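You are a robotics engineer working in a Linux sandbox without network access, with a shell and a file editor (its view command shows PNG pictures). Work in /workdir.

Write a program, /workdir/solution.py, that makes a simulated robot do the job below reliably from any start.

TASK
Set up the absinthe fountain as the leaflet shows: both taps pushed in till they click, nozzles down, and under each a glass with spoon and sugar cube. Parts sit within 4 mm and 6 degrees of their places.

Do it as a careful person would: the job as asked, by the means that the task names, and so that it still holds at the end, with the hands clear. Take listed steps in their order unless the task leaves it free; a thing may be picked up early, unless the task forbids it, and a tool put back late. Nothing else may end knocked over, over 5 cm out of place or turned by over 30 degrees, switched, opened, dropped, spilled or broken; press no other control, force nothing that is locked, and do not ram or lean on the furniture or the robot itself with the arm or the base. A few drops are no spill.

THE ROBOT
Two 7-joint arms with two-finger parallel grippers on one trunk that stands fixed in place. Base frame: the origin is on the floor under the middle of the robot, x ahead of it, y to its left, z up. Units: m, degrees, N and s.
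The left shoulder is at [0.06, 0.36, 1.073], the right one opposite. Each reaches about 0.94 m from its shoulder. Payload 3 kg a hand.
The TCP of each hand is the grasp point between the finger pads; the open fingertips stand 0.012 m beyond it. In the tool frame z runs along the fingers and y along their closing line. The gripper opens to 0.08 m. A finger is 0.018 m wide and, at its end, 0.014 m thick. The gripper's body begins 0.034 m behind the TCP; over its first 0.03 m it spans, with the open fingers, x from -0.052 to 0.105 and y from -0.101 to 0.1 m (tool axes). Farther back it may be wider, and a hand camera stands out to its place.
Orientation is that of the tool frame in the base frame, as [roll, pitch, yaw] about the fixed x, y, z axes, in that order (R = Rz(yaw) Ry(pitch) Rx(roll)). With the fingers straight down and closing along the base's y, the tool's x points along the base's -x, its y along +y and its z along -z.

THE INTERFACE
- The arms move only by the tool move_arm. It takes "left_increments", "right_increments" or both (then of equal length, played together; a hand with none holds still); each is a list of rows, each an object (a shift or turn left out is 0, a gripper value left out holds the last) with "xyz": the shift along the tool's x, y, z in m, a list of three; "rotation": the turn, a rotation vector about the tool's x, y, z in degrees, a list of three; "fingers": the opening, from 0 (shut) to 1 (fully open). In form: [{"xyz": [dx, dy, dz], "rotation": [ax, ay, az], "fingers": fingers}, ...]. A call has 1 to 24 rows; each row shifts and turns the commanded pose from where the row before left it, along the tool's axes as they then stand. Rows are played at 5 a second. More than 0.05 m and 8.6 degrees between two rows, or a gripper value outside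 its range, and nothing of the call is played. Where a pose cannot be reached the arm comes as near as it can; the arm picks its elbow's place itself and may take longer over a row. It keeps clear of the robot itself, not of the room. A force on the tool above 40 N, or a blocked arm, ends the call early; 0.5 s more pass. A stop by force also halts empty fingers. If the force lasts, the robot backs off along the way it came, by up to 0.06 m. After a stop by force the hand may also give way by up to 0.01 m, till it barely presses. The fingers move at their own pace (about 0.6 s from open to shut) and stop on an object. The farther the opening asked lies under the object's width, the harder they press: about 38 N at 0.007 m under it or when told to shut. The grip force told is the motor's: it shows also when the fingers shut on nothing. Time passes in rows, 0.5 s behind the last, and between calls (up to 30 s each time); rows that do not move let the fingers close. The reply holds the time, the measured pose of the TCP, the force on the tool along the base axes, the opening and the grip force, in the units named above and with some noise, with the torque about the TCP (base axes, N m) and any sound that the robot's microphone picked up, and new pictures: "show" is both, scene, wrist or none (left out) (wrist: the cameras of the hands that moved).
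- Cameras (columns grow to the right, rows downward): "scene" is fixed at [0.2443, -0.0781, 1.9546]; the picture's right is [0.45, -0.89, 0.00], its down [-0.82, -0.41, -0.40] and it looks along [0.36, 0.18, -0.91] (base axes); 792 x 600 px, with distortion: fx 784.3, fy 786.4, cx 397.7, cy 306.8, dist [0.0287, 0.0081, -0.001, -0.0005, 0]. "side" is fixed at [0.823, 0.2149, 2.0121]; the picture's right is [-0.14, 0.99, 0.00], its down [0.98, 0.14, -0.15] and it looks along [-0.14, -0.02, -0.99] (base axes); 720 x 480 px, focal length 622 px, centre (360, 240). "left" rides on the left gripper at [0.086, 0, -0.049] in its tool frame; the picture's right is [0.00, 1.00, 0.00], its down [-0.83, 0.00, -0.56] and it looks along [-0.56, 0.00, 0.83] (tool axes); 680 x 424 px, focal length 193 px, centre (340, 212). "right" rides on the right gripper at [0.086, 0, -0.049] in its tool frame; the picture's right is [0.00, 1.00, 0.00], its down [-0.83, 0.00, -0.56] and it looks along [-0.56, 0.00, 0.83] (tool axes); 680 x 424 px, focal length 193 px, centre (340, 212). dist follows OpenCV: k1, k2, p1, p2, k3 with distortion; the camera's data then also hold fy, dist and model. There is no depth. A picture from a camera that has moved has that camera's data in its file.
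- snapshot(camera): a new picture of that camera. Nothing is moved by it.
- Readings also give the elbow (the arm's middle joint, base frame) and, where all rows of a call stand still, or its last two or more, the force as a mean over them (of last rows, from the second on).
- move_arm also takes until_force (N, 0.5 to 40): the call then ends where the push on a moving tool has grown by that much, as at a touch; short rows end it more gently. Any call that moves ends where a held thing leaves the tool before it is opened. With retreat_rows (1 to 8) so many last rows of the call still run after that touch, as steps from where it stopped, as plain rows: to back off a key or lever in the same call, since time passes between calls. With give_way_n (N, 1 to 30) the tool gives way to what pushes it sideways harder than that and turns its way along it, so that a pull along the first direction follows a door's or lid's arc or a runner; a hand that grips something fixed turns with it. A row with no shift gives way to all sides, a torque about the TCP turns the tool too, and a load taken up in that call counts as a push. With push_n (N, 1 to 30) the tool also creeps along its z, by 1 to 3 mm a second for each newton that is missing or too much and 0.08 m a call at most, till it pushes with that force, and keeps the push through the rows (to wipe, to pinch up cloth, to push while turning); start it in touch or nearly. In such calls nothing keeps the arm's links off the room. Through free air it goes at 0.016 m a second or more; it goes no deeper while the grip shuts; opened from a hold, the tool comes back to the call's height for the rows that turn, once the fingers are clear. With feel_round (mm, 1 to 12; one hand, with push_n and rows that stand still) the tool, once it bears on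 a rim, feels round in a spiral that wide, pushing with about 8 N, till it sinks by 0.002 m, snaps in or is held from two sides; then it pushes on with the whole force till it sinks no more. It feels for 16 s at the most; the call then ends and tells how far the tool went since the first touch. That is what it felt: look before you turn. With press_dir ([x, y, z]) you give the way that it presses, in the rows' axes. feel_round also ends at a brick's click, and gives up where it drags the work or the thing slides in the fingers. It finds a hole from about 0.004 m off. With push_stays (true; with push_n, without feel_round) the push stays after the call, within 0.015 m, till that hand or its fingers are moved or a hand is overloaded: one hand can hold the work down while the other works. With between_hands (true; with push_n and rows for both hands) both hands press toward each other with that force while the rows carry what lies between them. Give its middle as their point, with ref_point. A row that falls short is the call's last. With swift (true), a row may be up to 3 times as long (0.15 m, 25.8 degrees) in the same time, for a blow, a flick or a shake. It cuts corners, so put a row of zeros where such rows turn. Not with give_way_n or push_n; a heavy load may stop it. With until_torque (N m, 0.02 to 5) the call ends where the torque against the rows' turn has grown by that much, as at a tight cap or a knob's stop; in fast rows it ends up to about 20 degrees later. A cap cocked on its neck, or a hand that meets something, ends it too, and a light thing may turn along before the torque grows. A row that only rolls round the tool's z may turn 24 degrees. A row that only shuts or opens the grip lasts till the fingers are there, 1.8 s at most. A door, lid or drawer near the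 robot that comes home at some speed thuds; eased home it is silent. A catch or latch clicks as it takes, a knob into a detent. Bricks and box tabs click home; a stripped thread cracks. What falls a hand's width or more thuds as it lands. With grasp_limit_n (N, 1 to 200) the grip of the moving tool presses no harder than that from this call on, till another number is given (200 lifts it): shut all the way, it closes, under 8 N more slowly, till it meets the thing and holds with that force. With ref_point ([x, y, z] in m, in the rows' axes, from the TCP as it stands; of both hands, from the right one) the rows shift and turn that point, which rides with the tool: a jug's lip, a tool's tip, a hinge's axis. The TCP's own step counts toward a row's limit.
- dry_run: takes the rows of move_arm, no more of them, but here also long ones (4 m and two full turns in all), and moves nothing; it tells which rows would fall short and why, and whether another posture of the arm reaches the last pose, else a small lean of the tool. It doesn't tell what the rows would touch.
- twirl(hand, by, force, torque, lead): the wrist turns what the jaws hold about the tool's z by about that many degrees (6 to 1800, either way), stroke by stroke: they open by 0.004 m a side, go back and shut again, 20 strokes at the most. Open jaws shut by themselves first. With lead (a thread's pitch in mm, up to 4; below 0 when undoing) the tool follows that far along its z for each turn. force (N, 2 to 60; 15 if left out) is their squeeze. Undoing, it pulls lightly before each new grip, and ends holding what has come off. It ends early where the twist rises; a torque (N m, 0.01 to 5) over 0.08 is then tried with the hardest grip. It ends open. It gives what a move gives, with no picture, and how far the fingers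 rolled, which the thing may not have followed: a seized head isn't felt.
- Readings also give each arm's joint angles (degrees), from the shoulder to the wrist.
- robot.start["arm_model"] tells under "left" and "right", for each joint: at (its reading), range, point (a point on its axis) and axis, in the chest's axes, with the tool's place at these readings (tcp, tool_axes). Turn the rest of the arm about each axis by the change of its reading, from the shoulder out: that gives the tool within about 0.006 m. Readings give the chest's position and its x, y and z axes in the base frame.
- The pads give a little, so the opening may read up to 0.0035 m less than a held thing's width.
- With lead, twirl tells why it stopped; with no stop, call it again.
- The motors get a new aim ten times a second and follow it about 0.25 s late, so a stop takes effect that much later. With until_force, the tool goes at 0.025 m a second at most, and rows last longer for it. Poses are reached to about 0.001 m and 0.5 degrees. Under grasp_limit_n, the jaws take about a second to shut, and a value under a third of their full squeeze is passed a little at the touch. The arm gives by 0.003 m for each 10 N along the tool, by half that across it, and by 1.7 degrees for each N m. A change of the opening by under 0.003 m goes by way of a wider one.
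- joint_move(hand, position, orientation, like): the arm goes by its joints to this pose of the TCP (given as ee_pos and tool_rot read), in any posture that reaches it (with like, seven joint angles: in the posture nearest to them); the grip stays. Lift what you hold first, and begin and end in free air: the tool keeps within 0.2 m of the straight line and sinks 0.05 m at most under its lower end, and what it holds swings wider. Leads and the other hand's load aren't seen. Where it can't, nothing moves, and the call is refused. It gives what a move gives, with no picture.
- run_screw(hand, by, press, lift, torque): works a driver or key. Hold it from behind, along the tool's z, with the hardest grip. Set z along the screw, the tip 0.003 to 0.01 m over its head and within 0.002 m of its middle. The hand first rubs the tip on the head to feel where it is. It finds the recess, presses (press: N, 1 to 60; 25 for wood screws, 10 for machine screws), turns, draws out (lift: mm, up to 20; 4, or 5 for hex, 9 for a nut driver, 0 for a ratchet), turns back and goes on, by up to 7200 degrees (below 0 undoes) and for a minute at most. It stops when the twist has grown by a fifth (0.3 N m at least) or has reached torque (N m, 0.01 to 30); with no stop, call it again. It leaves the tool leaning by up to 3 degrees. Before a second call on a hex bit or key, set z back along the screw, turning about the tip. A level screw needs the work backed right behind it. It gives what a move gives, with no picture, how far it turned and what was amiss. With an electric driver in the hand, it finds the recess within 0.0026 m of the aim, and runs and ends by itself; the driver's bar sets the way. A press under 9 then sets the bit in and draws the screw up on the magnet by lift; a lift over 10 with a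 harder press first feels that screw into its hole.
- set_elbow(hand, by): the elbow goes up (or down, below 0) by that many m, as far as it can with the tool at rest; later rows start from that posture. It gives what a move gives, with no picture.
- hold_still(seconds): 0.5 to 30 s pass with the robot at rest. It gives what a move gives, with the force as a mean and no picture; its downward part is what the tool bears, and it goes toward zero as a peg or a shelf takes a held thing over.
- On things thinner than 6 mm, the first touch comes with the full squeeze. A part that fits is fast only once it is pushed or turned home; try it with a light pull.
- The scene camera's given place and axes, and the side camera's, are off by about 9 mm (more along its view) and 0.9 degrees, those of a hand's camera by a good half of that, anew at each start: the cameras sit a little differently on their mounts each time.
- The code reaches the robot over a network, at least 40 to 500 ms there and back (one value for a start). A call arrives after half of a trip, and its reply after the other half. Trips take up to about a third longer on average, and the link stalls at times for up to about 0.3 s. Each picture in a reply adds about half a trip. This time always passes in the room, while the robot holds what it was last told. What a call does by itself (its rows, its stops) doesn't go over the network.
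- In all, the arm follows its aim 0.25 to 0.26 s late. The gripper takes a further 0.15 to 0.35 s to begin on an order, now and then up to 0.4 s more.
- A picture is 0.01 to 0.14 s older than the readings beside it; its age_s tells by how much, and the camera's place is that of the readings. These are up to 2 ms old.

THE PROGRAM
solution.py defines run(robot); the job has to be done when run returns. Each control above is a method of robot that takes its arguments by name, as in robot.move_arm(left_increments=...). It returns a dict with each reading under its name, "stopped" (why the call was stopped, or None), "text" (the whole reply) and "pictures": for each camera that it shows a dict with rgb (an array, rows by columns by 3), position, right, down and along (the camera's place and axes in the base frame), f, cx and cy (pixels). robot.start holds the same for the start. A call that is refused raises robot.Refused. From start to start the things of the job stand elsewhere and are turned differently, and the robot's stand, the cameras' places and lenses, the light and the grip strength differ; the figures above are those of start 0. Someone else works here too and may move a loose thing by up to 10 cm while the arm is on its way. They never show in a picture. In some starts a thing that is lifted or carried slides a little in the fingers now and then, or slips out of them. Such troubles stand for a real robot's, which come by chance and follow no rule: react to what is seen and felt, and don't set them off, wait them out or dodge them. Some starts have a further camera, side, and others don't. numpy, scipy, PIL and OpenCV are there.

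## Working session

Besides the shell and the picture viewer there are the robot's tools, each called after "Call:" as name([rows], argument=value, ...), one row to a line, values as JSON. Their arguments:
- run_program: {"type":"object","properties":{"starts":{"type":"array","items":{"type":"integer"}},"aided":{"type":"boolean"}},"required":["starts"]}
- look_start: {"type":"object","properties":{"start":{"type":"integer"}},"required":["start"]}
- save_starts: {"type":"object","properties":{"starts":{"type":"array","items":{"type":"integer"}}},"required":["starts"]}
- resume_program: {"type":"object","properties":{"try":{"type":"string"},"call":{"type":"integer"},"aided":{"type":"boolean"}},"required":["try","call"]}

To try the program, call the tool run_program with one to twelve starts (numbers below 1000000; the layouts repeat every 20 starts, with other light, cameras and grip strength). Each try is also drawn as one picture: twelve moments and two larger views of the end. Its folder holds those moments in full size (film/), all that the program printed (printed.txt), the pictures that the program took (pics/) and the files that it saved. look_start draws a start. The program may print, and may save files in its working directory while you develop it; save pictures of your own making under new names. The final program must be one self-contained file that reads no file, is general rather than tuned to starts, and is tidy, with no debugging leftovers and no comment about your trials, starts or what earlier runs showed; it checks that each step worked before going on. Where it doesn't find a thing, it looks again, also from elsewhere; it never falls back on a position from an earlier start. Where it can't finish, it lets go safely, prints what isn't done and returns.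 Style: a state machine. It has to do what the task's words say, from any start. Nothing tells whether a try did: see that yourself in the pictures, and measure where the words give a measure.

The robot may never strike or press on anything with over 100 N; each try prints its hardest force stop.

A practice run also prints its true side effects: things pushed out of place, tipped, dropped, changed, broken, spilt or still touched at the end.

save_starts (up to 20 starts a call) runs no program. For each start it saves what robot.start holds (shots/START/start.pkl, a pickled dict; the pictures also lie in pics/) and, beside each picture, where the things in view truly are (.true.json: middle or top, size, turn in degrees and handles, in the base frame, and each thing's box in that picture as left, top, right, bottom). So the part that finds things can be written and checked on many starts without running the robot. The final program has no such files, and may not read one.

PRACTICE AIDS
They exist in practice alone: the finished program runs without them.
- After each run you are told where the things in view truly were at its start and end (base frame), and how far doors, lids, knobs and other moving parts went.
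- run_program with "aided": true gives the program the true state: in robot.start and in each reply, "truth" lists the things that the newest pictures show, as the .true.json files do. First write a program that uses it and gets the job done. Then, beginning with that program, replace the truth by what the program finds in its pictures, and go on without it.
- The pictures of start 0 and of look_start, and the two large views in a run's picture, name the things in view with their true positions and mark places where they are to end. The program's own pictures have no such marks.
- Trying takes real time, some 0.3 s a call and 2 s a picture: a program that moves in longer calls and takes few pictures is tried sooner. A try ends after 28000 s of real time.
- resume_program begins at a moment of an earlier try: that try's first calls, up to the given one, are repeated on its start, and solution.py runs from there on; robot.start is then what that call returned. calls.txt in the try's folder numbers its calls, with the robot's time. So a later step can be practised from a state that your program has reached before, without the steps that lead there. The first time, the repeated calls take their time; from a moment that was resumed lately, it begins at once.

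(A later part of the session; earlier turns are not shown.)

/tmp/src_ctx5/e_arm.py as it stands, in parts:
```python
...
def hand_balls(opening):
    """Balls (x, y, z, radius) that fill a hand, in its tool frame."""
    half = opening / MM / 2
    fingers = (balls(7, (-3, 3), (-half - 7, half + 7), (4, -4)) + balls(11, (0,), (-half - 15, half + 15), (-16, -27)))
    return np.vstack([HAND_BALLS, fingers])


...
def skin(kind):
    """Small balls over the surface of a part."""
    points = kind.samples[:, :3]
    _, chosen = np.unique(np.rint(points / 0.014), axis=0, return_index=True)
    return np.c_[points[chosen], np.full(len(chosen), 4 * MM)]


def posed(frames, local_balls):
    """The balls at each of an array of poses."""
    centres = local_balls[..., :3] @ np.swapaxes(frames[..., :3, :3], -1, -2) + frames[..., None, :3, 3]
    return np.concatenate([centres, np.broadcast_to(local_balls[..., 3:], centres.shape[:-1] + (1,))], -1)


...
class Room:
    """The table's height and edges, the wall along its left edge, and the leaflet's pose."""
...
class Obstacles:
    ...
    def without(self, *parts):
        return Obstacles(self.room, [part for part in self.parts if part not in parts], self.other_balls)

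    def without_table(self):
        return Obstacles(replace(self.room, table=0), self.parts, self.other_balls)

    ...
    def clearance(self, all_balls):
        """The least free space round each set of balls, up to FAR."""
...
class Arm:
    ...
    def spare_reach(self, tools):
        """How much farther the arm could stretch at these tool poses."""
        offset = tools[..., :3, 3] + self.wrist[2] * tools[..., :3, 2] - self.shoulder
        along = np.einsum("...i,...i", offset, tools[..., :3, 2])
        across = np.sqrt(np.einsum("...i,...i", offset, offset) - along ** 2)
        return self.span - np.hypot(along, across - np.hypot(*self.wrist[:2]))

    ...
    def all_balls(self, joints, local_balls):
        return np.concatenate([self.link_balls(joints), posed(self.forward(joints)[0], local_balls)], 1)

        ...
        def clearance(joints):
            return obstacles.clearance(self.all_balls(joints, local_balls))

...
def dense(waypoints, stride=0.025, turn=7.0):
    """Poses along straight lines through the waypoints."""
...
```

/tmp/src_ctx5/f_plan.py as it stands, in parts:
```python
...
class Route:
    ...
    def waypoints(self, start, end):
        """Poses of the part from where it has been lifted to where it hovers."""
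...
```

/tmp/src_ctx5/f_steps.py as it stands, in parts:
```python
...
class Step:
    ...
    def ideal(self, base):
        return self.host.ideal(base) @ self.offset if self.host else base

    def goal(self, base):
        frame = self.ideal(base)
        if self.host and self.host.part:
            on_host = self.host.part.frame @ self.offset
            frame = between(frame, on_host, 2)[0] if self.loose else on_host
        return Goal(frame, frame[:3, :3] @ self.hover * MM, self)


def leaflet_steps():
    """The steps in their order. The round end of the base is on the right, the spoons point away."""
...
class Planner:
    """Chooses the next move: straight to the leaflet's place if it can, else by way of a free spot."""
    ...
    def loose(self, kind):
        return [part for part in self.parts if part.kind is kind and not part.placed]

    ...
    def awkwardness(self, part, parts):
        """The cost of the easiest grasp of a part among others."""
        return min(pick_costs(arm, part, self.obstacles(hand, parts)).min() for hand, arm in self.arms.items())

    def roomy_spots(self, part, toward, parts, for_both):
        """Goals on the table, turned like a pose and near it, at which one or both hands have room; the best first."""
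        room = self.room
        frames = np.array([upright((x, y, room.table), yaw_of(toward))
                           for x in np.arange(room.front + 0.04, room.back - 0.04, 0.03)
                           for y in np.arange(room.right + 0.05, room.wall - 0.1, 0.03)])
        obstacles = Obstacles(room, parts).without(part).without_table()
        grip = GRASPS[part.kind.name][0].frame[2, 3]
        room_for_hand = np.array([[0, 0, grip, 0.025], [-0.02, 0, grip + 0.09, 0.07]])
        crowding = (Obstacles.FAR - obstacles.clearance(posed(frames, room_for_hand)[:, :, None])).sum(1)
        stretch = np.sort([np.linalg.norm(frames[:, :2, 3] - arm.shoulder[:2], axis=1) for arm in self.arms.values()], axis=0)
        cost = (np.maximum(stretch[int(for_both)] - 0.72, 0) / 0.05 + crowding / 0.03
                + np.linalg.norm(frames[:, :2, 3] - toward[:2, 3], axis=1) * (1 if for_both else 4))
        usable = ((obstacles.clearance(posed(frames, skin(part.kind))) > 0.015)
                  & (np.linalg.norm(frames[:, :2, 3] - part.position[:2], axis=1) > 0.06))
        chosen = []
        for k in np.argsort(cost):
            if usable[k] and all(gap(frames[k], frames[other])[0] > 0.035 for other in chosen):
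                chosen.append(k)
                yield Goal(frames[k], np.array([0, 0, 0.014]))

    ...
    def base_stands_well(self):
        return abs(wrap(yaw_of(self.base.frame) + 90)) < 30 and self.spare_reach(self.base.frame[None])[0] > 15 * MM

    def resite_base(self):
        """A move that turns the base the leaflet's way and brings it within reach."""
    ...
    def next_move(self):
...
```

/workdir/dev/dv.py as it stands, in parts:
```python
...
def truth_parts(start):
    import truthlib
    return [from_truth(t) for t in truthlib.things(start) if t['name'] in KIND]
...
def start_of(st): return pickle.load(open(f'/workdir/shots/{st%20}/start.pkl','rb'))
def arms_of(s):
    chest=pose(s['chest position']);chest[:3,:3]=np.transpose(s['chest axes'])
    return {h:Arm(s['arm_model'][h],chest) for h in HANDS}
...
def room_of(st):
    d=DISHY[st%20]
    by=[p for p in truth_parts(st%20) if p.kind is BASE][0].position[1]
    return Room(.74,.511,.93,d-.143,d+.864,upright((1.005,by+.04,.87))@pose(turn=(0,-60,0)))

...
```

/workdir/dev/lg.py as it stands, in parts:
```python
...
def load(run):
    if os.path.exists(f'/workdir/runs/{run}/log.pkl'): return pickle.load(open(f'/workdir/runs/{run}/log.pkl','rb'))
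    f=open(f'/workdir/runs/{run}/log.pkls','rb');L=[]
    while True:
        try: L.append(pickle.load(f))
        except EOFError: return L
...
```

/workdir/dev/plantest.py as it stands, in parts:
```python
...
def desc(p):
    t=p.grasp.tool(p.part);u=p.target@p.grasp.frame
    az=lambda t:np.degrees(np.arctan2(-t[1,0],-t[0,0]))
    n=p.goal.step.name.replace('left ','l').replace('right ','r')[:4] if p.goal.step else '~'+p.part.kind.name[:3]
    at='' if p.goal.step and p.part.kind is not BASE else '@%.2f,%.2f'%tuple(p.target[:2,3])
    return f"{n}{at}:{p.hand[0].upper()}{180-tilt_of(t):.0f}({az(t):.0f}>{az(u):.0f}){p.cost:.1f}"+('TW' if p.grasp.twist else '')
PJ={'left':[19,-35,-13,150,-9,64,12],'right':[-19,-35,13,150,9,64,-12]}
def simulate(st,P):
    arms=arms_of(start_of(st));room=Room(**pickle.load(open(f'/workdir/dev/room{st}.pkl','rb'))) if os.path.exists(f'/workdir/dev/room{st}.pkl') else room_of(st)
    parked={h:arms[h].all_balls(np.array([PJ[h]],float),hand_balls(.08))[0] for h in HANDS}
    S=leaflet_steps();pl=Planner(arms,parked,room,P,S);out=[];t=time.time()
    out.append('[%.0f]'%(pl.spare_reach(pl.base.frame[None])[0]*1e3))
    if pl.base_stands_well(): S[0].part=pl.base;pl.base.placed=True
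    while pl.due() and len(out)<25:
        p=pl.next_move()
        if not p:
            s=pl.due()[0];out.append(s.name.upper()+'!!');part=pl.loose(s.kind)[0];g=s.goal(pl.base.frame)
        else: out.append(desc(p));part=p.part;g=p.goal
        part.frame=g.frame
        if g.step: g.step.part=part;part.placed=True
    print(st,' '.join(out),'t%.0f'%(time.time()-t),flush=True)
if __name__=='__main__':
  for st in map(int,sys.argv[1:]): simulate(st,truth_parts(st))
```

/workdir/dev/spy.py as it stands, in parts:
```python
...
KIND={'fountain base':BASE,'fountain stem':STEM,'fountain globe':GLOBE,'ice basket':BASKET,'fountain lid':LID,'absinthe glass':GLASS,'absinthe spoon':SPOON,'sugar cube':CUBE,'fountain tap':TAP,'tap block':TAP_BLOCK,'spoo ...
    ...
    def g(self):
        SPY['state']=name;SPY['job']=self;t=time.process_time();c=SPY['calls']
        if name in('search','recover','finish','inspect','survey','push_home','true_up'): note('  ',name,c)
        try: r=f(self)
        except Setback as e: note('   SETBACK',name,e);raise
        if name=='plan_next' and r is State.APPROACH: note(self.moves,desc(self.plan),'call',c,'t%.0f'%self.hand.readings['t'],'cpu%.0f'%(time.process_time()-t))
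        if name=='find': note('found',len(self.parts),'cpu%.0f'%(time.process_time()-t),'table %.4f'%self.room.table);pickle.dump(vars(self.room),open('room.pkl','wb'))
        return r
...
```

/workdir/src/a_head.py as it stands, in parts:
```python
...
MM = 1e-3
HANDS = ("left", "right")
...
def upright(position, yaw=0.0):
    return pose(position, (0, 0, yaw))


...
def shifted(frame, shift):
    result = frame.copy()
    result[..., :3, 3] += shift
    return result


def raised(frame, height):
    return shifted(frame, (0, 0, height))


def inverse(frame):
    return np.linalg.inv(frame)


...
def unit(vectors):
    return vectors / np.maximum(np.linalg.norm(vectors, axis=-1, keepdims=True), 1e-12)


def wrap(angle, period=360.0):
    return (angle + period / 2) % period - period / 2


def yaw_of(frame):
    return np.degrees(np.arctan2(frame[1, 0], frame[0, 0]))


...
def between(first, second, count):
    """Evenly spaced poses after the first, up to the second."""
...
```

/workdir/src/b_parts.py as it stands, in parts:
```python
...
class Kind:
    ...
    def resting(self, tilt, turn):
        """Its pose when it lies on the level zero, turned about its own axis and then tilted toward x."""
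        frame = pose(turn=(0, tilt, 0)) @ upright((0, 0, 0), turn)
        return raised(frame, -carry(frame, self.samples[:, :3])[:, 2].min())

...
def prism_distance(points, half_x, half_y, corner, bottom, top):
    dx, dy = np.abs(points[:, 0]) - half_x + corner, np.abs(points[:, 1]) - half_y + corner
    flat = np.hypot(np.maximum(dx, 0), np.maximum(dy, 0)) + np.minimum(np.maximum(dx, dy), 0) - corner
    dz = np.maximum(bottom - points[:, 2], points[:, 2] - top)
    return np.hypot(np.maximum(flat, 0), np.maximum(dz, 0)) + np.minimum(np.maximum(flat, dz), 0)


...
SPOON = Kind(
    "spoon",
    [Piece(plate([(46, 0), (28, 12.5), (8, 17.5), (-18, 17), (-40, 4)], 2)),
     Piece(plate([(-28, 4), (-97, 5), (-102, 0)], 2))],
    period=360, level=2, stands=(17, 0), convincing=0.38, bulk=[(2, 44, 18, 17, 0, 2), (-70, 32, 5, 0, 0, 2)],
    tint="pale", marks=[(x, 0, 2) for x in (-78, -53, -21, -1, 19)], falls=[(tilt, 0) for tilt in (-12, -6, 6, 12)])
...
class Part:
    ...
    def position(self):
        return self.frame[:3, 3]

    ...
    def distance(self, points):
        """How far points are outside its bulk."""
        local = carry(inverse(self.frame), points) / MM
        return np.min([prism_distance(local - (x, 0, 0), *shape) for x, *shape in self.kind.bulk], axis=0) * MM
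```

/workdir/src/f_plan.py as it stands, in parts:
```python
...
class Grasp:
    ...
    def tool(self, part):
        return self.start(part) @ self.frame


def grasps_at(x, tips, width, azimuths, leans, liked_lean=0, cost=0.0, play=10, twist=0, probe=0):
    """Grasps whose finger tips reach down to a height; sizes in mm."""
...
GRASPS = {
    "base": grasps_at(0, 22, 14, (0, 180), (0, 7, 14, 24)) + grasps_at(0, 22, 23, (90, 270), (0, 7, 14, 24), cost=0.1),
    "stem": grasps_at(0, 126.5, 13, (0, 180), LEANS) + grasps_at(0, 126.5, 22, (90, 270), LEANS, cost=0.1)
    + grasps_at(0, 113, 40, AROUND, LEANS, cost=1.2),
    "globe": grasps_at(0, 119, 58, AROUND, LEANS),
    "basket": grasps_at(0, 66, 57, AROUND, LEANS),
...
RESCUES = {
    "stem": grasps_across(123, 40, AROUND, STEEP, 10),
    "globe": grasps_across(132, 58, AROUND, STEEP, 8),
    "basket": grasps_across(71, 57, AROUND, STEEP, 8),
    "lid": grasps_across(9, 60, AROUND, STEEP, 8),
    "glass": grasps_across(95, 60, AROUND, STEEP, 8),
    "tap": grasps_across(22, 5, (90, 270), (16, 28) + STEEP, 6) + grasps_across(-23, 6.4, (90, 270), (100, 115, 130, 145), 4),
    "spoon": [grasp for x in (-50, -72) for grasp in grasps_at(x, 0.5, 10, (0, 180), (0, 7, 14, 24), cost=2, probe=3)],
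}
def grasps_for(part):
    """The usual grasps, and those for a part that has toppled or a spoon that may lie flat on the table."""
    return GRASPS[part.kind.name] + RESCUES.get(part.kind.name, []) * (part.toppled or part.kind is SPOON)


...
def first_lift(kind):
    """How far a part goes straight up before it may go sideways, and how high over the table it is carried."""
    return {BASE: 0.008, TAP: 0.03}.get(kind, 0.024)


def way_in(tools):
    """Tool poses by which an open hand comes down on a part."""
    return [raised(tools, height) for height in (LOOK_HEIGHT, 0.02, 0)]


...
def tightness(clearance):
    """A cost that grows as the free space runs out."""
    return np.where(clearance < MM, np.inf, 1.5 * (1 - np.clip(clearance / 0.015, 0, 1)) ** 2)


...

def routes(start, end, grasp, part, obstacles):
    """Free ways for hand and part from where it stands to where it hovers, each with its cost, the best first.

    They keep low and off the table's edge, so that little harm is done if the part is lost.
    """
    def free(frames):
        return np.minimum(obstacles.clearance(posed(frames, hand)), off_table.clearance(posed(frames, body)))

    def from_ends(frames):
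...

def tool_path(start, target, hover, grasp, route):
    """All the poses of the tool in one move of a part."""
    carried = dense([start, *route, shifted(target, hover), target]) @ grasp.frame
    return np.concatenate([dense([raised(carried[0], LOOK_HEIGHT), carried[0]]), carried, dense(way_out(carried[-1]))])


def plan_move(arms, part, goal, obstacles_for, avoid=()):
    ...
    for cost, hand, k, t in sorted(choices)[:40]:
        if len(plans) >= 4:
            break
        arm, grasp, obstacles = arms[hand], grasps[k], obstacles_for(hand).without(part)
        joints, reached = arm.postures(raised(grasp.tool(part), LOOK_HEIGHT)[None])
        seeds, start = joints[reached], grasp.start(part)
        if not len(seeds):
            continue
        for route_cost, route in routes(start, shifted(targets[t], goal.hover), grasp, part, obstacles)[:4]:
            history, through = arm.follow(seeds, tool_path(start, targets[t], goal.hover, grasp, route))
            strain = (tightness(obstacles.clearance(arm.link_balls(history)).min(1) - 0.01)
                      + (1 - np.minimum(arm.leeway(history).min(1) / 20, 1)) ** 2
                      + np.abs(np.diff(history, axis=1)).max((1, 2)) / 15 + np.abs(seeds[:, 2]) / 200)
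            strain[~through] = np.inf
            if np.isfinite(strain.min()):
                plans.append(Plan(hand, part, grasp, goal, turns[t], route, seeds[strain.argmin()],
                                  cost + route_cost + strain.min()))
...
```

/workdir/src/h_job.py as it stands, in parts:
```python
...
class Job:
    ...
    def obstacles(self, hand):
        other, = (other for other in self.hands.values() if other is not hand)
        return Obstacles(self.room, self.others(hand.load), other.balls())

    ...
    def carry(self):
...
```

```bash
cd /workdir && pkill -f plantest; export OMP_NUM_THREADS=1 OPENBLAS_NUM_THREADS=1; python3 -m cProfile -s cumtime dev/plantest.py 7 2>&1 | grep -E "string|^7" | head -24 | cut -c1-130
```

```text
7 [5] base@0.78,0.27:L0(89>84)1.2 stem:L24(51>-6)2.5 glob:L0(-39>-66)1.7 bask:L0(-13>-6)2.0 lid:L0(-34>-36)2.1 rgla:R48(55>54)2.7 
       13    0.000    0.000  162.058   12.466 <string>:1599(next_move)
       25    0.001    0.000  159.756    6.390 <string>:1459(direct)
       25    0.124    0.005  159.755    6.390 <string>:1343(plan_move)
      102    0.052    0.001  135.656    1.330 <string>:1277(routes)
    22705    0.291    0.000  120.537    0.005 <string>:1282(free)
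    45626   15.622    0.000  116.811    0.003 <string>:950(clearance)
     1596    1.104    0.001  114.095    0.071 <string>:1291(skimming)
   288016    9.561    0.000   64.415    0.000 <string>:366(distance)
   891202   40.576    0.000   40.576    0.000 <string>:254(prism_distance)
    15507    4.492    0.000   22.232    0.001 <string>:1014(step)
     1596    0.136    0.000   19.479    0.012 <string>:1306(cost)
     3930    0.228    0.000   12.564    0.003 <string>:1099(dense)
   684418   12.345    0.000   12.345    0.000 <string>:959(distances)
      110    0.170    0.002   11.580    0.105 <string>:1033(follow)
      195    0.030    0.000   11.259    0.058 <string>:1025(postures)
   333650    0.518    0.000   10.804    0.000 <string>:57(inverse)
      111    0.026    0.000   10.543    0.095 <string>:1252(station_costs)
    15621    8.000    0.001   10.415    0.001 <string>:993(forward)
  1018064    9.378    0.000    9.378    0.000 <string>:61(carry)
    55488    3.085    0.000    9.344    0.000 <string>:81(turn_between)
       66    0.012    0.000    8.256    0.125 <string>:1270(pick_costs)
    26254    1.159    0.000    6.378    0.000 <string>:98(between)
    29234    0.228    0.000    5.897    0.000 <string>:86(gap)
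```

```bash
cd /workdir && python3 - <<'E'
def sub(f,a,b,n=1):
    s=open(f).read();assert s.count(a)>=1,(f,a);open(f,'w').write(s.replace(a,b,n))
def cut(f,a,b,new):
    s=open(f).read();i=s.index(a);j=s.index(b,i);open(f,'w').write(s[:i]+new+s[j:])
f='src/f_plan.py'
cut(f,'def routes','def tool_path','''class Router:
    """Finds ways for hand and part from where it stands to where it hovers.

    They keep low and off the table's edge, so that little harm is done if the part is lost.
    """

    def __init__(self, start, end, grasp, kind, obstacles):
        self.kind, self.obstacles, self.off_table = kind, obstacles, obstacles.without_table()
        self.hand = posed(grasp.frame, hand_balls(grasp.width))
        self.ends = np.array([raised(start, first_lift(kind)), end])
        self.free_at_ends = np.maximum(self.free(self.ends) - MM, 0)
        self.backward = -unit((end @ grasp.frame)[:3, 2] * (1, 1, 0)) * 0.08

    def free(self, frames):
        return np.minimum(self.obstacles.clearance(posed(frames, self.hand)),
                          self.off_table.clearance(posed(frames, skin(self.kind))))

    def from_ends(self, frames):
        return np.linalg.norm(frames[:, :3, 3] - self.ends[:, None, :3, 3], axis=2)

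    def drops(self, frames):
        return posed(frames, skin(self.kind))[..., 2].min(1) - self.obstacles.room.table

    def skimming(self, waypoints):
        """The lowest free poses over the ground track of some waypoints."""
        track = dense([raised(frame, -frame[2, 3]) for frame in waypoints], 0.02, 12)
        track[:, 2, 3] = first_lift(self.kind) - self.drops(track)
        track[[0, -1], 2, 3] = waypoints[0][2, 3], waypoints[-1][2, 3]
        ahead = np.arange(len(track)) - np.arange(len(track))[:, None]
        cleared = np.zeros(len(track))
        for _ in range(16):
            track[:, 2, 3] = (track[:, 2, 3] - np.maximum(0.06 * ahead, -0.012 * ahead)).max(1)
            new = np.flatnonzero(track[:, 2, 3] > cleared + 1e-6)
            if not len(new):
                break
            wanted = np.minimum((self.free_at_ends[:, None] + 0.25 * self.from_ends(track[new])).min(0), 0.016)
            lacking = wanted - self.free(track[new])
            cleared[new] = track[new, 2, 3]
            track[new, 2, 3] += (lacking > 0) * (lacking + 0.01)
        bends = np.abs(np.diff(track[:, :3, 3], 2, axis=0)).max(1, initial=0) > 0.1 * MM
        return [track[0], *track[1:-1][bends], track[-1]]

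    def route(self, passing, entry):
        """The cost of a way that passes over some poses and comes in from another, and that way."""
        route = self.skimming([self.ends[0], *passing, entry]) + [entry]
        path = dense([self.ends[0], *route, self.ends[1]], 0.02, 12)
        free, from_ends = self.free(path), self.from_ends(path)
        free += max(3 * MM - free[0], 0) * (from_ends[0] < 0.03)
        at_edge = np.clip((self.obstacles.room.front + 0.08 - (path @ np.r_[self.kind.middle, 1])[:, 0]) / 0.04, 0, 3)
        risk = 1 + np.minimum(self.drops(path), 0.15) * (8 + 12 * at_edge)
        cost = (tightness(free + 0.3 * np.maximum(0.04 - from_ends.min(0), 0) - 4 * MM).max()
                + np.linalg.norm(np.diff(path[:, :3, 3], axis=0), axis=1) @ risk[1:])
        return cost if free.min() > MM else np.inf, route

    def routes(self):
        """Free ways, each with its cost, the best first."""
        start, end = self.ends
        entries = [shifted(end, shift) for shift in (0, self.backward, (-0.09, 0, 0), self.backward + (-0.07, 0, 0))]
        found = [self.route([], entry) for entry in entries if self.free(dense([entry, end], 0.02)).min() > MM]
        found.sort(key=lambda item: item[0])
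        for entry in [route[-1] for cost, route in found[:1 if found and np.isfinite(found[0][0]) else None]]:
            thirds = between(start, entry, 3)[:2]
            aside = 0.07 * unit(np.cross(entry[:3, 3] - start[:3, 3], (0, 0, 1)))
            in_front = thirds.copy()
            in_front[:, 0, 3] = np.minimum(thirds[:, 0, 3], min(start[0, 3], end[0, 3] - 0.19))
            found += [self.route(passing, entry) for passing in (shifted(thirds, aside), shifted(thirds, -aside), in_front)]
        return sorted((item for item in found if np.isfinite(item[0])), key=lambda item: item[0])


''')
sub(f,"routes(start, shifted(targets[t], goal.hover), grasp, part, obstacles)[:4]","Router(start, shifted(targets[t], goal.hover), grasp, part.kind, obstacles).routes()[:4]")
f='src/b_parts.py'
sub(f,'''    dx, dy = np.abs(points[:, 0]) - half_x + corner, np.abs(points[:, 1]) - half_y + corner''','''    dx, dy = np.abs(points[..., 0]) - half_x + corner, np.abs(points[..., 1]) - half_y + corner''')
sub(f,'np.maximum(bottom - points[:, 2], points[:, 2] - top)','np.maximum(bottom - points[..., 2], points[..., 2] - top)')
sub(f,'''        local = carry(inverse(self.frame), points) / MM
        return np.min([prism_distance(local - (x, 0, 0), *shape) for x, *shape in self.kind.bulk], axis=0) * MM''','''        local = (points - self.position) @ self.frame[:3, :3] / MM
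        x, *shapes = np.array(self.kind.bulk, float).T[..., None]
        return prism_distance(local - x[..., None] * (1, 0, 0), *shapes).min(0) * MM''')
f='dev/plantest.py'
sub(f,"+('TW' if p.grasp.twist else '')","+('TW' if p.grasp.twist else '')+('MK' if p.makeshift else '')")
E
export OMP_NUM_THREADS=1 OPENBLAS_NUM_THREADS=1; (python3 dev/plantest.py 0 1 2 3 4 10 11 12 13 14 > /tmp/f1 2>&1 &); (python3 dev/plantest.py 5 6 7 8 9 15 16 17 18 19 > /tmp/f2 2>&1 &); sleep 575; cat /tmp/f1 /tmp/f2 | sed -e 's/([-0-9]*>[-0-9]*)/ /g'
```

```text
0 [41] stem:L36 2.6 glob:L0 2.0 bask:L0 2.1 lid:L0 2.1 rgla:R36 2.7 lgla:L36 3.5 lspo:L10 4.1 rspo:L10 3.3 rcub:R48 3.6 lcub:L48 4.5 rtap:L24 2.7 ltap:L24 2.8 t42
1 [10] base@0.76,0.10:L0 1.2 stem:L0 1.5 glob:L0 2.3 bask:L12 2.4 lid:L12 2.4 rgla:R36 1.8 ~gla@0.61,0.10:R12 2.0 lgla:L36 2.3 lspo:L10 4.0 rspo:L10 2.9 rcub:R24 3.5 ~cub@0.55,-0.05:R36 6.4TW lcub:L24 4.2 rtap:R24 2.5 ltap:L18 3.0 t68
2 [9] base@0.77,0.21:L0 0.9 ~cub@0.55,-0.14:L0 1.9 stem:L0 2.2 glob:L0 2.2 bask:L0 2.1 lid:L0 2.1 rgla:R36 1.7 lgla:L36 3.3 lspo:L10 3.9 rspo:L10 3.2 rcub:R48 3.4 lcub:L24 4.3 ltap:L24 2.7 rtap:L24 2.9 t61
3 [40] ~cub@0.55,0.31:L12 2.9 stem:L0 1.4 glob:L0 2.4 bask:L12 2.7 lid:L48 4.3 rgla:R36 1.7 lgla:L36 3.3 lspo:L10 4.0 rspo:L10 3.6 lcub:L48 3.2 rcub:R48 3.6 rtap:L24 3.0 ltap:L18 3.1 t60
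4 [54] ~cub@0.58,-0.10:L36 3.1 stem:L0 1.9 glob:L0 2.1 bask:L0 2.4 lid:L0 2.1 rgla:R36 1.9 ~gla@0.55,0.02:R0 1.0 lgla:L36 2.7 lspo:L0 4.3 rspo:R10 3.2 rcub:R24 3.3 lcub:L24 4.1 ltap:L24 2.8 rtap:R24 2.9 t63
10 [-11] base@0.79,0.22:L0 1.1 stem:L0 3.0 glob:L0 1.6 bask:L0 2.2 lid:L12 2.0 rgla:L36 1.8 lgla:L48 3.5 lspo:L10 4.1 rspo:L0 3.3 lcub:L36 4.2 rcub:R48 4.2 ltap:L24 2.7 rtap:L18 3.1 t41
11 [-41] base@0.77,0.19:L0 1.1 stem:L0 2.4 glob:L0 1.8 bask:L0 2.2 lid:L0 2.2 rgla:R36 2.8 lgla:L36 3.1 lspo:L20 4.0 rspo:L10 3.1 rcub:R48 3.2 lcub:L24 4.9 ltap:L24 2.7 rtap:R36 3.2 t39
12 [-4] base@0.79,0.28:L0 1.1 stem:L0 2.2 glob:L0 2.1 bask:L0 2.3 lid:L0 2.0 lgla:L36 3.1 rgla:R48 3.8 lspo:L10 4.1 rspo:L0 3.3 lcub:L36 4.1 rcub:L48 4.9 rtap:L24 2.6 ltap:L24 2.9 t43
13 [70] stem:L0 1.8 glob:L0 1.8 bask:L0 2.0 lid:L12 2.6 lgla:L36 3.6 rgla:R48 2.8 lspo:L10 4.1 rspo:L0 3.1 rcub:R48 3.4 lcub:L48 6.8 rtap:R24 2.7 ltap:L30 2.9 t40
14 [16] stem:L0 1.6 glob:L0 2.5 bask:L0 2.2 lid:L0 2.3 rgla:R36 2.7 lgla:L36 3.3 lspo:L10 3.9 rspo:L10 3.3 rcub:R48 3.9 lcub:L36 4.2 ltap:L30 2.8 rtap:R44 4.5 t47
5 [78] ~gla@0.58,-0.09:R12 1.7 ~cub@0.55,-0.27:R36 3.6 stem:L0 1.7 glob:L0 2.3 bask:L0 2.2 lid:L0 2.2 rgla:R36 2.0 lgla:L36 2.9 lspo:L10 4.4 rspo:R10 3.0 rcub:R48 3.0 lcub:L48 4.3 rtap:R24 2.5 ltap:L18 3.0 t58
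6 [-89] base@0.80,0.13:L14 5.2 stem:L0 2.4 glob:L12 2.0 bask:L12 2.2 lid:L36 3.2 rgla:R36 1.8 ~gla@0.55,0.22:R12 2.3 lgla:L36 2.0 rspo:L40 4.4 lspo:L10 4.0 rcub:R48 4.9TW ~cub@0.55,-0.14:L36 3.6 lcub:L48 4.4 rtap:R36 3.2 ltap:L24 3.5 t69
7 [5] base@0.78,0.27:L0 1.2 stem:L24 2.5 glob:L0 1.9 bask:L0 2.0 lid:L0 1.9 rgla:R48 2.6 lgla:L36 3.2 lspo:L10 4.0 rspo:L10 3.0 rcub:L36 3.8 lcub:L24 4.4 rtap:L24 2.7 ltap:L24 2.9 t45
8 [95] stem:L0 2.1 glob:L0 1.6 bask:L0 2.4 lid:L0 2.1 rgla:R36 2.0 ~gla@0.55,0.03:R36 2.6 lgla:L36 2.5 lspo:L10 3.8 rspo:L10 3.1 rcub:R48 3.5 ~cub@0.55,-0.09:R0 2.2 lcub:L24 4.0 ltap:L24 2.7 rtap:R24 2.9 t57
9 [77] stem:L0 1.8 glob:L0 1.7 bask:L12 2.6 lid:L36 2.9 rgla:R36 2.0 lgla:L36 3.5 lspo:L10 4.3 rspo:L10 3.1 rcub:R48 3.2 ~cub@0.58,-0.06:R0 2.0 lcub:L48 5.1 rtap:R24 2.5 ltap:L18 3.0 t54
15 [-11] base@0.80,0.27:L0 1.0 stem:L0 2.5 glob:L0 2.1 bask:L0 2.3 lid:L24 2.6 lgla:L36 3.0 rgla:R48 3.4 lspo:L10 4.1 rspo:L10 3.4 rcub:L24 6.0TW ~cub@0.55,0.16:R48 5.8TW lcub:L24 4.0 rtap:L24 2.8 ltap:L24 3.1 t42
16 [61] stem:L0 1.6 glob:L12 2.0 bask:L12 2.4 lid:L12 2.2 rgla:R36 1.6 ~gla@0.55,-0.02:R48 3.1 lgla:L36 2.7 lspo:L10 4.2 rspo:L10 3.3 rcub:R48 3.5 lcub:L24 4.4 rtap:R24 2.6 ltap:L24 3.1 t55
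17 [48] stem:L36 2.5 glob:L12 2.5 bask:L12 2.6 lid:L12 2.0 rgla:R36 1.6 ~gla@0.58,-0.05:R12 1.8 lgla:L36 2.6 lspo:L10 4.0 rspo:L10 3.0 rcub:R24 3.3 lcub:L24 7.3TW rtap:R24 2.9 ltap:L24 3.0 t46
18 [-73] base@0.80,0.14:L0 2.7 stem:L0 2.1 glob:L12 2.7 bask:L12 2.2 lid:L24 2.6 rgla:R36 3.0 lgla:L48 4.4 lspo:L10 4.1 rspo:L10 3.3 rcub:R48 3.8 ~cub@0.55,0.16:R0 2.5 lcub:L48 3.5 ltap:L30 2.8 rtap:R30 3.4 t46
19 [50] ~cub@0.55,-0.05:R0 2.0 stem:L0 2.1 glob:L0 1.8 bask:L12 2.4 lid:L12 2.5 rgla:R36 1.7 ~gla@0.58,0.01:R0 1.0 lgla:L36 2.5 lspo:L10 4.0 rspo:L10 3.6 rcub:R48 3.4 lcub:L48 4.0 rtap:R24 2.7 ltap:L18 3.0 t60
```

```bash
cd /workdir && python3 - <<'E'
def sub(f,a,b,n=1):
    s=open(f).read();assert s.count(a)>=1,(f,a);open(f,'w').write(s.replace(a,b,n))
sub('src/f_steps.py','''np.maximum(stretch[int(for_both)] - 0.72, 0) / 0.05 + crowding / 0.03
''','''np.maximum(stretch[int(for_both)] - 0.72, 0) / 0.05 + crowding / 0.03 + 0.5 * (frames[:, 0, 3] < room.front + 0.06)
''')
E
cat > dev/rescuetest.py <<'E'
exec(open('/workdir/dev/plantest.py').read().split("if __name__")[0])
K={k.name:k for k in KIND.values()}
def trial(seed,name):
    rng=np.random.default_rng(seed);st=seed%20;kind=K[name];P=truth_parts(st)
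    arms=arms_of(start_of(st));room=Room(**pickle.load(open(f'/workdir/dev/room{st}.pkl','rb'))) if os.path.exists(f'/workdir/dev/room{st}.pkl') else room_of(st)
    room.table=.74
    parked={h:arms[h].all_balls(np.array([PJ[h]],float),hand_balls(.08))[0] for h in HANDS}
    S=leaflet_steps();pl=Planner(arms,parked,room,P,S)
    if not pl.base_stands_well(): pl.base.frame=pl.resite_base().target if pl.resite_base() else pl.base.frame
    if abs(wrap(yaw_of(pl.base.frame)+90))>90: pl.base.frame=pl.base.frame@upright((0,0,0),180)
    S[0].part=pl.base;pl.base.placed=True
    step=[s for s in S if s.kind is kind][-1 if seed%2 else 0]
    for s in S[1:S.index(step)]:
        p=pl.loose(s.kind)[0];p.frame=s.ideal(pl.base.frame);p.placed=True;s.part=p
    part=pl.loose(kind)[0];a,b=part.position.copy(),step.ideal(pl.base.frame)[:3,3]
    for _ in range(500):
        fall={'tap':[(82,90),(82,-90),(82,90),(82,-90),(146,0),(34,0)],'spoon':[(0,0)],'glass':[(88,0)],'stem':[(93,rng.uniform(0,180))],'globe':[(62,rng.uniform(50,130))]}.get(name,kind.falls)
        fall=fall[rng.integers(len(fall))]
        xy=(a+rng.random()*(b-a))[:2]+rng.normal(0,.04,2)
        yaw=yaw_of(part.frame)+rng.normal(0,25) if kind is SPOON else rng.uniform(0,360)
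        rest=kind.resting(*fall);fr=upright((*xy,.74),yaw)@shifted(rest,carry(rest,kind.middle)*(-1,-1,0))
        if xy[0]>room.front+.02 and Obstacles(room,P).without(part).without_table().clearance(posed(fr,skin(kind))[None])[0]>-.002: break
    part.frame=fr;out=[];t=time.time()
    while not part.placed and len(out)<6:
        p=pl.next_move()
        if not p: out.append('FAIL!!');break
        out.append(desc(p));p.part.frame=p.goal.frame if p.goal.step else p.target
        if p.goal.step: p.goal.step.part=p.part;p.part.placed=True
    print(seed,name,np.round(fall),xy,'yaw%.0f'%wrap(yaw),*out,'t%.0f'%(time.time()-t),flush=True)
for name in sys.argv[3:]:
    for seed in range(int(sys.argv[1]),int(sys.argv[2])): trial(seed,name)
E
export OMP_NUM_THREADS=1 OPENBLAS_NUM_THREADS=1; (timeout 560 python3 dev/rescuetest.py 0 6 stem globe basket lid > /tmp/f1 2>&1 &); timeout 560 python3 dev/rescuetest.py 0 6 spoon glass tap > /tmp/f2 2>&1; cat /tmp/f1 /tmp/f2 | cut -c1-230
```

```text
Traceback (most recent call last):
  File "/workdir/dev/rescuetest.py", line 31, in <module>
    for seed in range(int(sys.argv[1]),int(sys.argv[2])): trial(seed,name)
                                                          ~~~~~^^^^^^^^^^^
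  File "/workdir/dev/rescuetest.py", line 25, in trial
    p=pl.next_move()
  File "<string>", line 1617, in next_move
  File "<string>", line 1470, in direct
  File "<string>", line 1355, in plan_move
  File "<string>", line 1192, in grasps_for
TypeError: can't multiply sequence by non-int of type 'numpy.bool'
0 spoon [0 0] [ 0.63 -0.01] yaw23 ~spo@0.62,0.00:L14(-157>-166)4.0MK lspo:L10(14>-5)4.1 t10
1 spoon [0 0] [ 0.71 -0.08] yaw-10 ~spo@0.63,-0.10:L14(-10>3)4.9MK rspo:L10(3>-0)2.9 t5
2 spoon [0 0] [0.62 0.14] yaw-5 rspo:L10(-3>-6)3.6 ~cub@0.55,-0.08:L12(-27>-6)4.8TW FAIL!! t11
3 spoon [0 0] [0.71 0.04] yaw-13 FAIL!! t0
4 spoon [0 0] [ 0.82 -0.14] yaw45 ~spo@0.77,-0.03:R0(45>10)4.5MK lspo:L0(10>-1)4.2 t12
5 spoon [0 0] [ 0.77 -0.07] yaw-13 ~cub@0.58,-0.09:R0(94>90)1.9 FAIL!! t13
Traceback (most recent call last):
  File "/workdir/dev/rescuetest.py", line 31, in <module>
    for seed in range(int(sys.argv[1]),int(sys.argv[2])): trial(seed,name)
                                                          ~~~~~^^^^^^^^^^^
  File "/workdir/dev/rescuetest.py", line 25, in trial
    p=pl.next_move()
  File "<string>", line 1617, in next_move
  File "<string>", line 1470, in direct
  File "<string>", line 1355, in plan_move
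  File "<string>", line 1192, in grasps_for
TypeError: can't multiply sequence by non-int of type 'numpy.bool'
```

```bash
cd /workdir && python3 - <<'E'
def sub(f,a,b,n=1):
    s=open(f).read();assert s.count(a)>=1,(f,a);open(f,'w').write(s.replace(a,b,n))
sub('src/f_plan.py','''    return GRASPS[part.kind.name] + RESCUES.get(part.kind.name, []) * (part.toppled or part.kind is SPOON)''','''    name = part.kind.name
    return GRASPS[name] + (RESCUES[name] if part.toppled and name in RESCUES or part.kind is SPOON else [])''')
sub('src/f_plan.py','''[grasp for x in (-50, -72) for grasp in grasps_at(x, 0.5, 10, (0, 180), (0, 7, 14, 24), cost=2, probe=3)],''','''[grasp for x, width in ((-5, 35), (-50, 9), (-70, 9), (-88, 10))
              for grasp in grasps_at(x, 0.5, width, (0, 180), (0, 7, 14, 24, 36), cost=2 - x / 200, probe=3)],''')
sub('dev/rescuetest.py',"out.append('FAIL!!')","out.append('FAIL!! pick%.1f'%pl.awkwardness(part,P))")
E
export OMP_NUM_THREADS=1 OPENBLAS_NUM_THREADS=1; (timeout 560 python3 dev/rescuetest.py 0 6 stem globe basket lid > /tmp/f1 2>&1 &); timeout 560 python3 dev/rescuetest.py 0 6 spoon glass tap > /tmp/f2 2>&1; cat /tmp/f1 /tmp/f2 | cut -c1-230
```

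```text
0 stem [ 93. 115.] [0.89 0.56] yaw-31 ~lid@0.58,-0.14:L0(70>70)2.8 ~glo@0.73,0.01:L0(-96>-65)1.7 FAIL!! pickinf t22
1 stem [93. 92.] [0.72 0.36] yaw152 ~lid@0.64,0.10:L0(110>105)2.0 FAIL!! pickinf t11
2 stem [93. 34.] [0.61 0.45] yaw54 ~cub@0.55,-0.08:L0(175>174)2.0 ~glo@0.55,-0.14:L0(-153>-81)2.4 ~ste@0.70,0.01:L17(55>-66)4.8MK stem:L0(-126>174)2.1 t35
0 spoon [0 0] [ 0.63 -0.01] yaw23 ~spo@0.62,0.00:L0(-157>-166)4.1MK lspo:L10(14>-5)4.1 t17
1 spoon [0 0] [ 0.71 -0.08] yaw-10 ~spo@0.63,-0.10:L14(-10>3)5.2MK rspo:L10(3>-0)2.9 t6
2 spoon [0 0] [0.62 0.14] yaw-5 ~spo@0.60,0.06:L7(-5>-3)4.8MK lspo:L10(-3>-6)3.9 rspo:L10(-3>-6)3.2 t13
3 spoon [0 0] [0.71 0.04] yaw-13 FAIL!! pickinf t0
4 spoon [0 0] [ 0.82 -0.14] yaw45 ~spo@0.77,-0.03:R0(45>10)4.6MK lspo:L0(10>-1)4.2 t14
5 spoon [0 0] [ 0.77 -0.07] yaw-13 ~cub@0.58,-0.09:R0(94>90)1.9 FAIL!! pickinf t14
0 glass [88  0] [ 0.84 -0.01] yaw-31 rgla:R36(45>55)2.2 ~cub@0.55,0.04:R0(172>175)2.0 FAIL!! pickinf t9
1 glass [88  0] [ 0.78 -0.1 ] yaw-166 ~gla@0.64,0.01:R24(14>-60)2.7MK rgla:R36(75>75)1.7 t10
2 glass [88  0] [0.68 0.32] yaw-98 rgla:R36(75>69)1.8 FAIL!! pickinf t5
3 glass [88  0] [ 0.84 -0.03] yaw113 ~gla@0.73,0.01:L28(-74>-131)3.2MK rgla:R36(79>79)1.7 t12
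4 glass [88  0] [ 0.72 -0.29] yaw40 rgla:R36(54>59)1.9 ~gla@0.61,-0.10:R28(-147>179)3.2MK lgla:L36(-76>-76)3.0 t25
5 glass [88  0] [ 0.96 -0.18] yaw84 FAIL!! pickinf t0
0 tap [34  0] [0.63 0.3 ] yaw-28 rtap:L24(-3>85)2.7 FAIL!! pickinf t4
1 tap [82 90] [0.59 0.06] yaw119 ~tap@0.59,0.04:L18(-61>105)3.6MK rtap:R24(15>90)2.5 t10
2 tap [82 90] [0.67 0.35] yaw68 rtap:L24(1>84)2.9 ~tap@0.58,0.20:L54(68>-89)4.9MK ltap:L24(1>-96)2.9 t10
3 tap [82 90] [0.68 0.02] yaw71 ~tap@0.55,-0.20:R6(71>180)3.5MK ~tap@0.58,0.11:L30(-0>98)3.5MK rtap:L24(8>94)3.0 t9
4 tap [146   0] [0.73 0.34] yaw15 rtap:R24(1>89)2.9 FAIL!! pick0.6 t4
5 tap [34  0] [ 0.59 -0.04] yaw54 FAIL!! pickinf t0
```

```bash
cd /workdir && pkill -f rescuetest; cat > /tmp/v.py <<'E'
src=open('/workdir/dev/rescuetest.py').read().split("for name in sys.argv")[0]
src=src.replace("part.frame=fr;out=[];t=time.time()","part.frame=fr;diag(pl,part,seed);return")
exec(src)
def diag(pl,part,seed):
    G=grasps_for(part);ways=np.stack(way_in(np.array([g.tool(part) for g in G])),1)
    res=[]
    B=np.array([posed(w,hand_balls(g.opening)) for w,g in zip(ways,G)])
    own=Obstacles(pl.room,[part]).clearance(B).min(1)
    allc=Obstacles(pl.room,pl.parts).clearance(B).min(1)
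    sp=np.max([a.spare_reach(ways).min(1) for a in pl.arms.values()],axis=0)
    ok=(own>MM)&(sp>4*MM)
    k=np.flatnonzero(ok)[np.argmax(allc[ok])] if ok.any() else None
    print(seed,part.kind.name,part.position[:2],'own ok',(own>MM).sum(),'best %.1f'%(own.max()*1e3),'reach',ok.sum(),'free',(ok&(allc>MM)).sum(),'cost %.1f'%pl.awkwardness(part,pl.parts),
      k is not None and ('%.0f'%(allc[k]*1e3),min(pl.parts,key=lambda p:Obstacles(replace(pl.room,table=0),[p]).clearance(B[k]).min()).kind.name))
for name in sys.argv[3:]:
    for seed in range(int(sys.argv[1]),int(sys.argv[2])): trial(seed,name)
E
export OMP_NUM_THREADS=1 OPENBLAS_NUM_THREADS=1; (timeout 560 python3 /tmp/v.py 0 10 stem globe basket lid > /tmp/f1 2>&1 &); timeout 560 python3 /tmp/v.py 0 10 spoon glass tap > /tmp/f2 2>&1; sleep 15; cat /tmp/f1 /tmp/f2 | cut -c1-230
```

```text
0 spoon [0.66 0.01] own ok 74 best 3.5 reach 74 free 30 cost 0.9 ('3', 'spoon')
1 spoon [ 0.73 -0.08] own ok 72 best 3.5 reach 68 free 11 cost 0.9 ('3', 'spoon rest')
2 spoon [0.65 0.14] own ok 75 best 3.5 reach 75 free 4 cost 1.1 ('2', 'tap block')
3 spoon [0.74 0.03] own ok 72 best 3.5 reach 64 free 0 cost inf ('1', 'base')
4 spoon [ 0.84 -0.12] own ok 72 best 3.5 reach 48 free 41 cost 0.9 ('3', 'spoon')
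5 spoon [ 0.8  -0.07] own ok 72 best 3.5 reach 58 free 0 cost inf ('-4', 'base')
6 spoon [ 0.73 -0.04] own ok 72 best 3.5 reach 68 free 0 cost inf ('-1', 'base')
7 spoon [0.72 0.1 ] own ok 72 best 3.5 reach 71 free 11 cost 1.0 ('3', 'tap')
8 spoon [ 0.73 -0.08] own ok 72 best 3.5 reach 71 free 7 cost 1.2 ('2', 'spoon rest')
9 spoon [ 0.71 -0.  ] own ok 72 best 3.5 reach 68 free 18 cost 1.0 ('3', 'tap')
0 glass [0.8  0.01] own ok 36 best 9.1 reach 0 free 0 cost inf False
1 glass [ 0.83 -0.09] own ok 42 best 9.1 reach 42 free 34 cost 0.2 ('9', 'glass')
2 glass [0.69 0.37] own ok 42 best 9.1 reach 42 free 0 cost inf ('-18', 'tap')
3 glass [ 0.85 -0.07] own ok 42 best 9.1 reach 28 free 8 cost 0.4 ('8', 'glass')
4 glass [ 0.68 -0.33] own ok 42 best 9.1 reach 20 free 16 cost 0.3 ('8', 'glass')
5 glass [ 0.95 -0.23] own ok 0 best 0.5 reach 0 free 0 cost inf False
6 glass [ 0.85 -0.3 ] own ok 42 best 9.1 reach 0 free 0 cost inf False
7 glass [0.81 0.08] own ok 42 best 9.1 reach 0 free 0 cost inf False
8 glass [ 0.87 -0.23] own ok 42 best 9.1 reach 40 free 36 cost 0.2 ('9', 'glass')
9 glass [ 0.74 -0.17] own ok 42 best 9.1 reach 4 free 4 cost 0.6 ('7', 'glass')
0 tap [0.62 0.3 ] own ok 28 best 5.0 reach 28 free 0 cost inf ('-1', 'spoon')
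1 tap [0.61 0.07] own ok 12 best 5.2 reach 12 free 8 cost 0.6 ('5', 'tap')
2 tap [0.69 0.34] own ok 12 best 5.2 reach 12 free 1 cost 1.2 ('2', 'base')
3 tap [0.7  0.01] own ok 12 best 5.2 reach 12 free 4 cost 0.8 ('4', 'tap')
4 tap [0.74 0.34] own ok 8 best 5.3 reach 8 free 4 cost 0.6 ('5', 'tap')
5 tap [ 0.58 -0.06] own ok 29 best 5.0 reach 29 free 0 cost inf ('-2', 'tap block')
6 tap [0.61 0.2 ] own ok 8 best 5.3 reach 8 free 0 cost inf ('-4', 'spoon')
7 tap [0.75 0.11] own ok 11 best 5.2 reach 6 free 0 cost inf ('-22', 'spoon')
8 tap [0.66 0.2 ] own ok 12 best 5.2 reach 12 free 0 cost inf ('-20', 'glass')
9 tap [0.57 0.14] own ok 12 best 5.2 reach 12 free 6 cost 0.7 ('5', 'tap')
```

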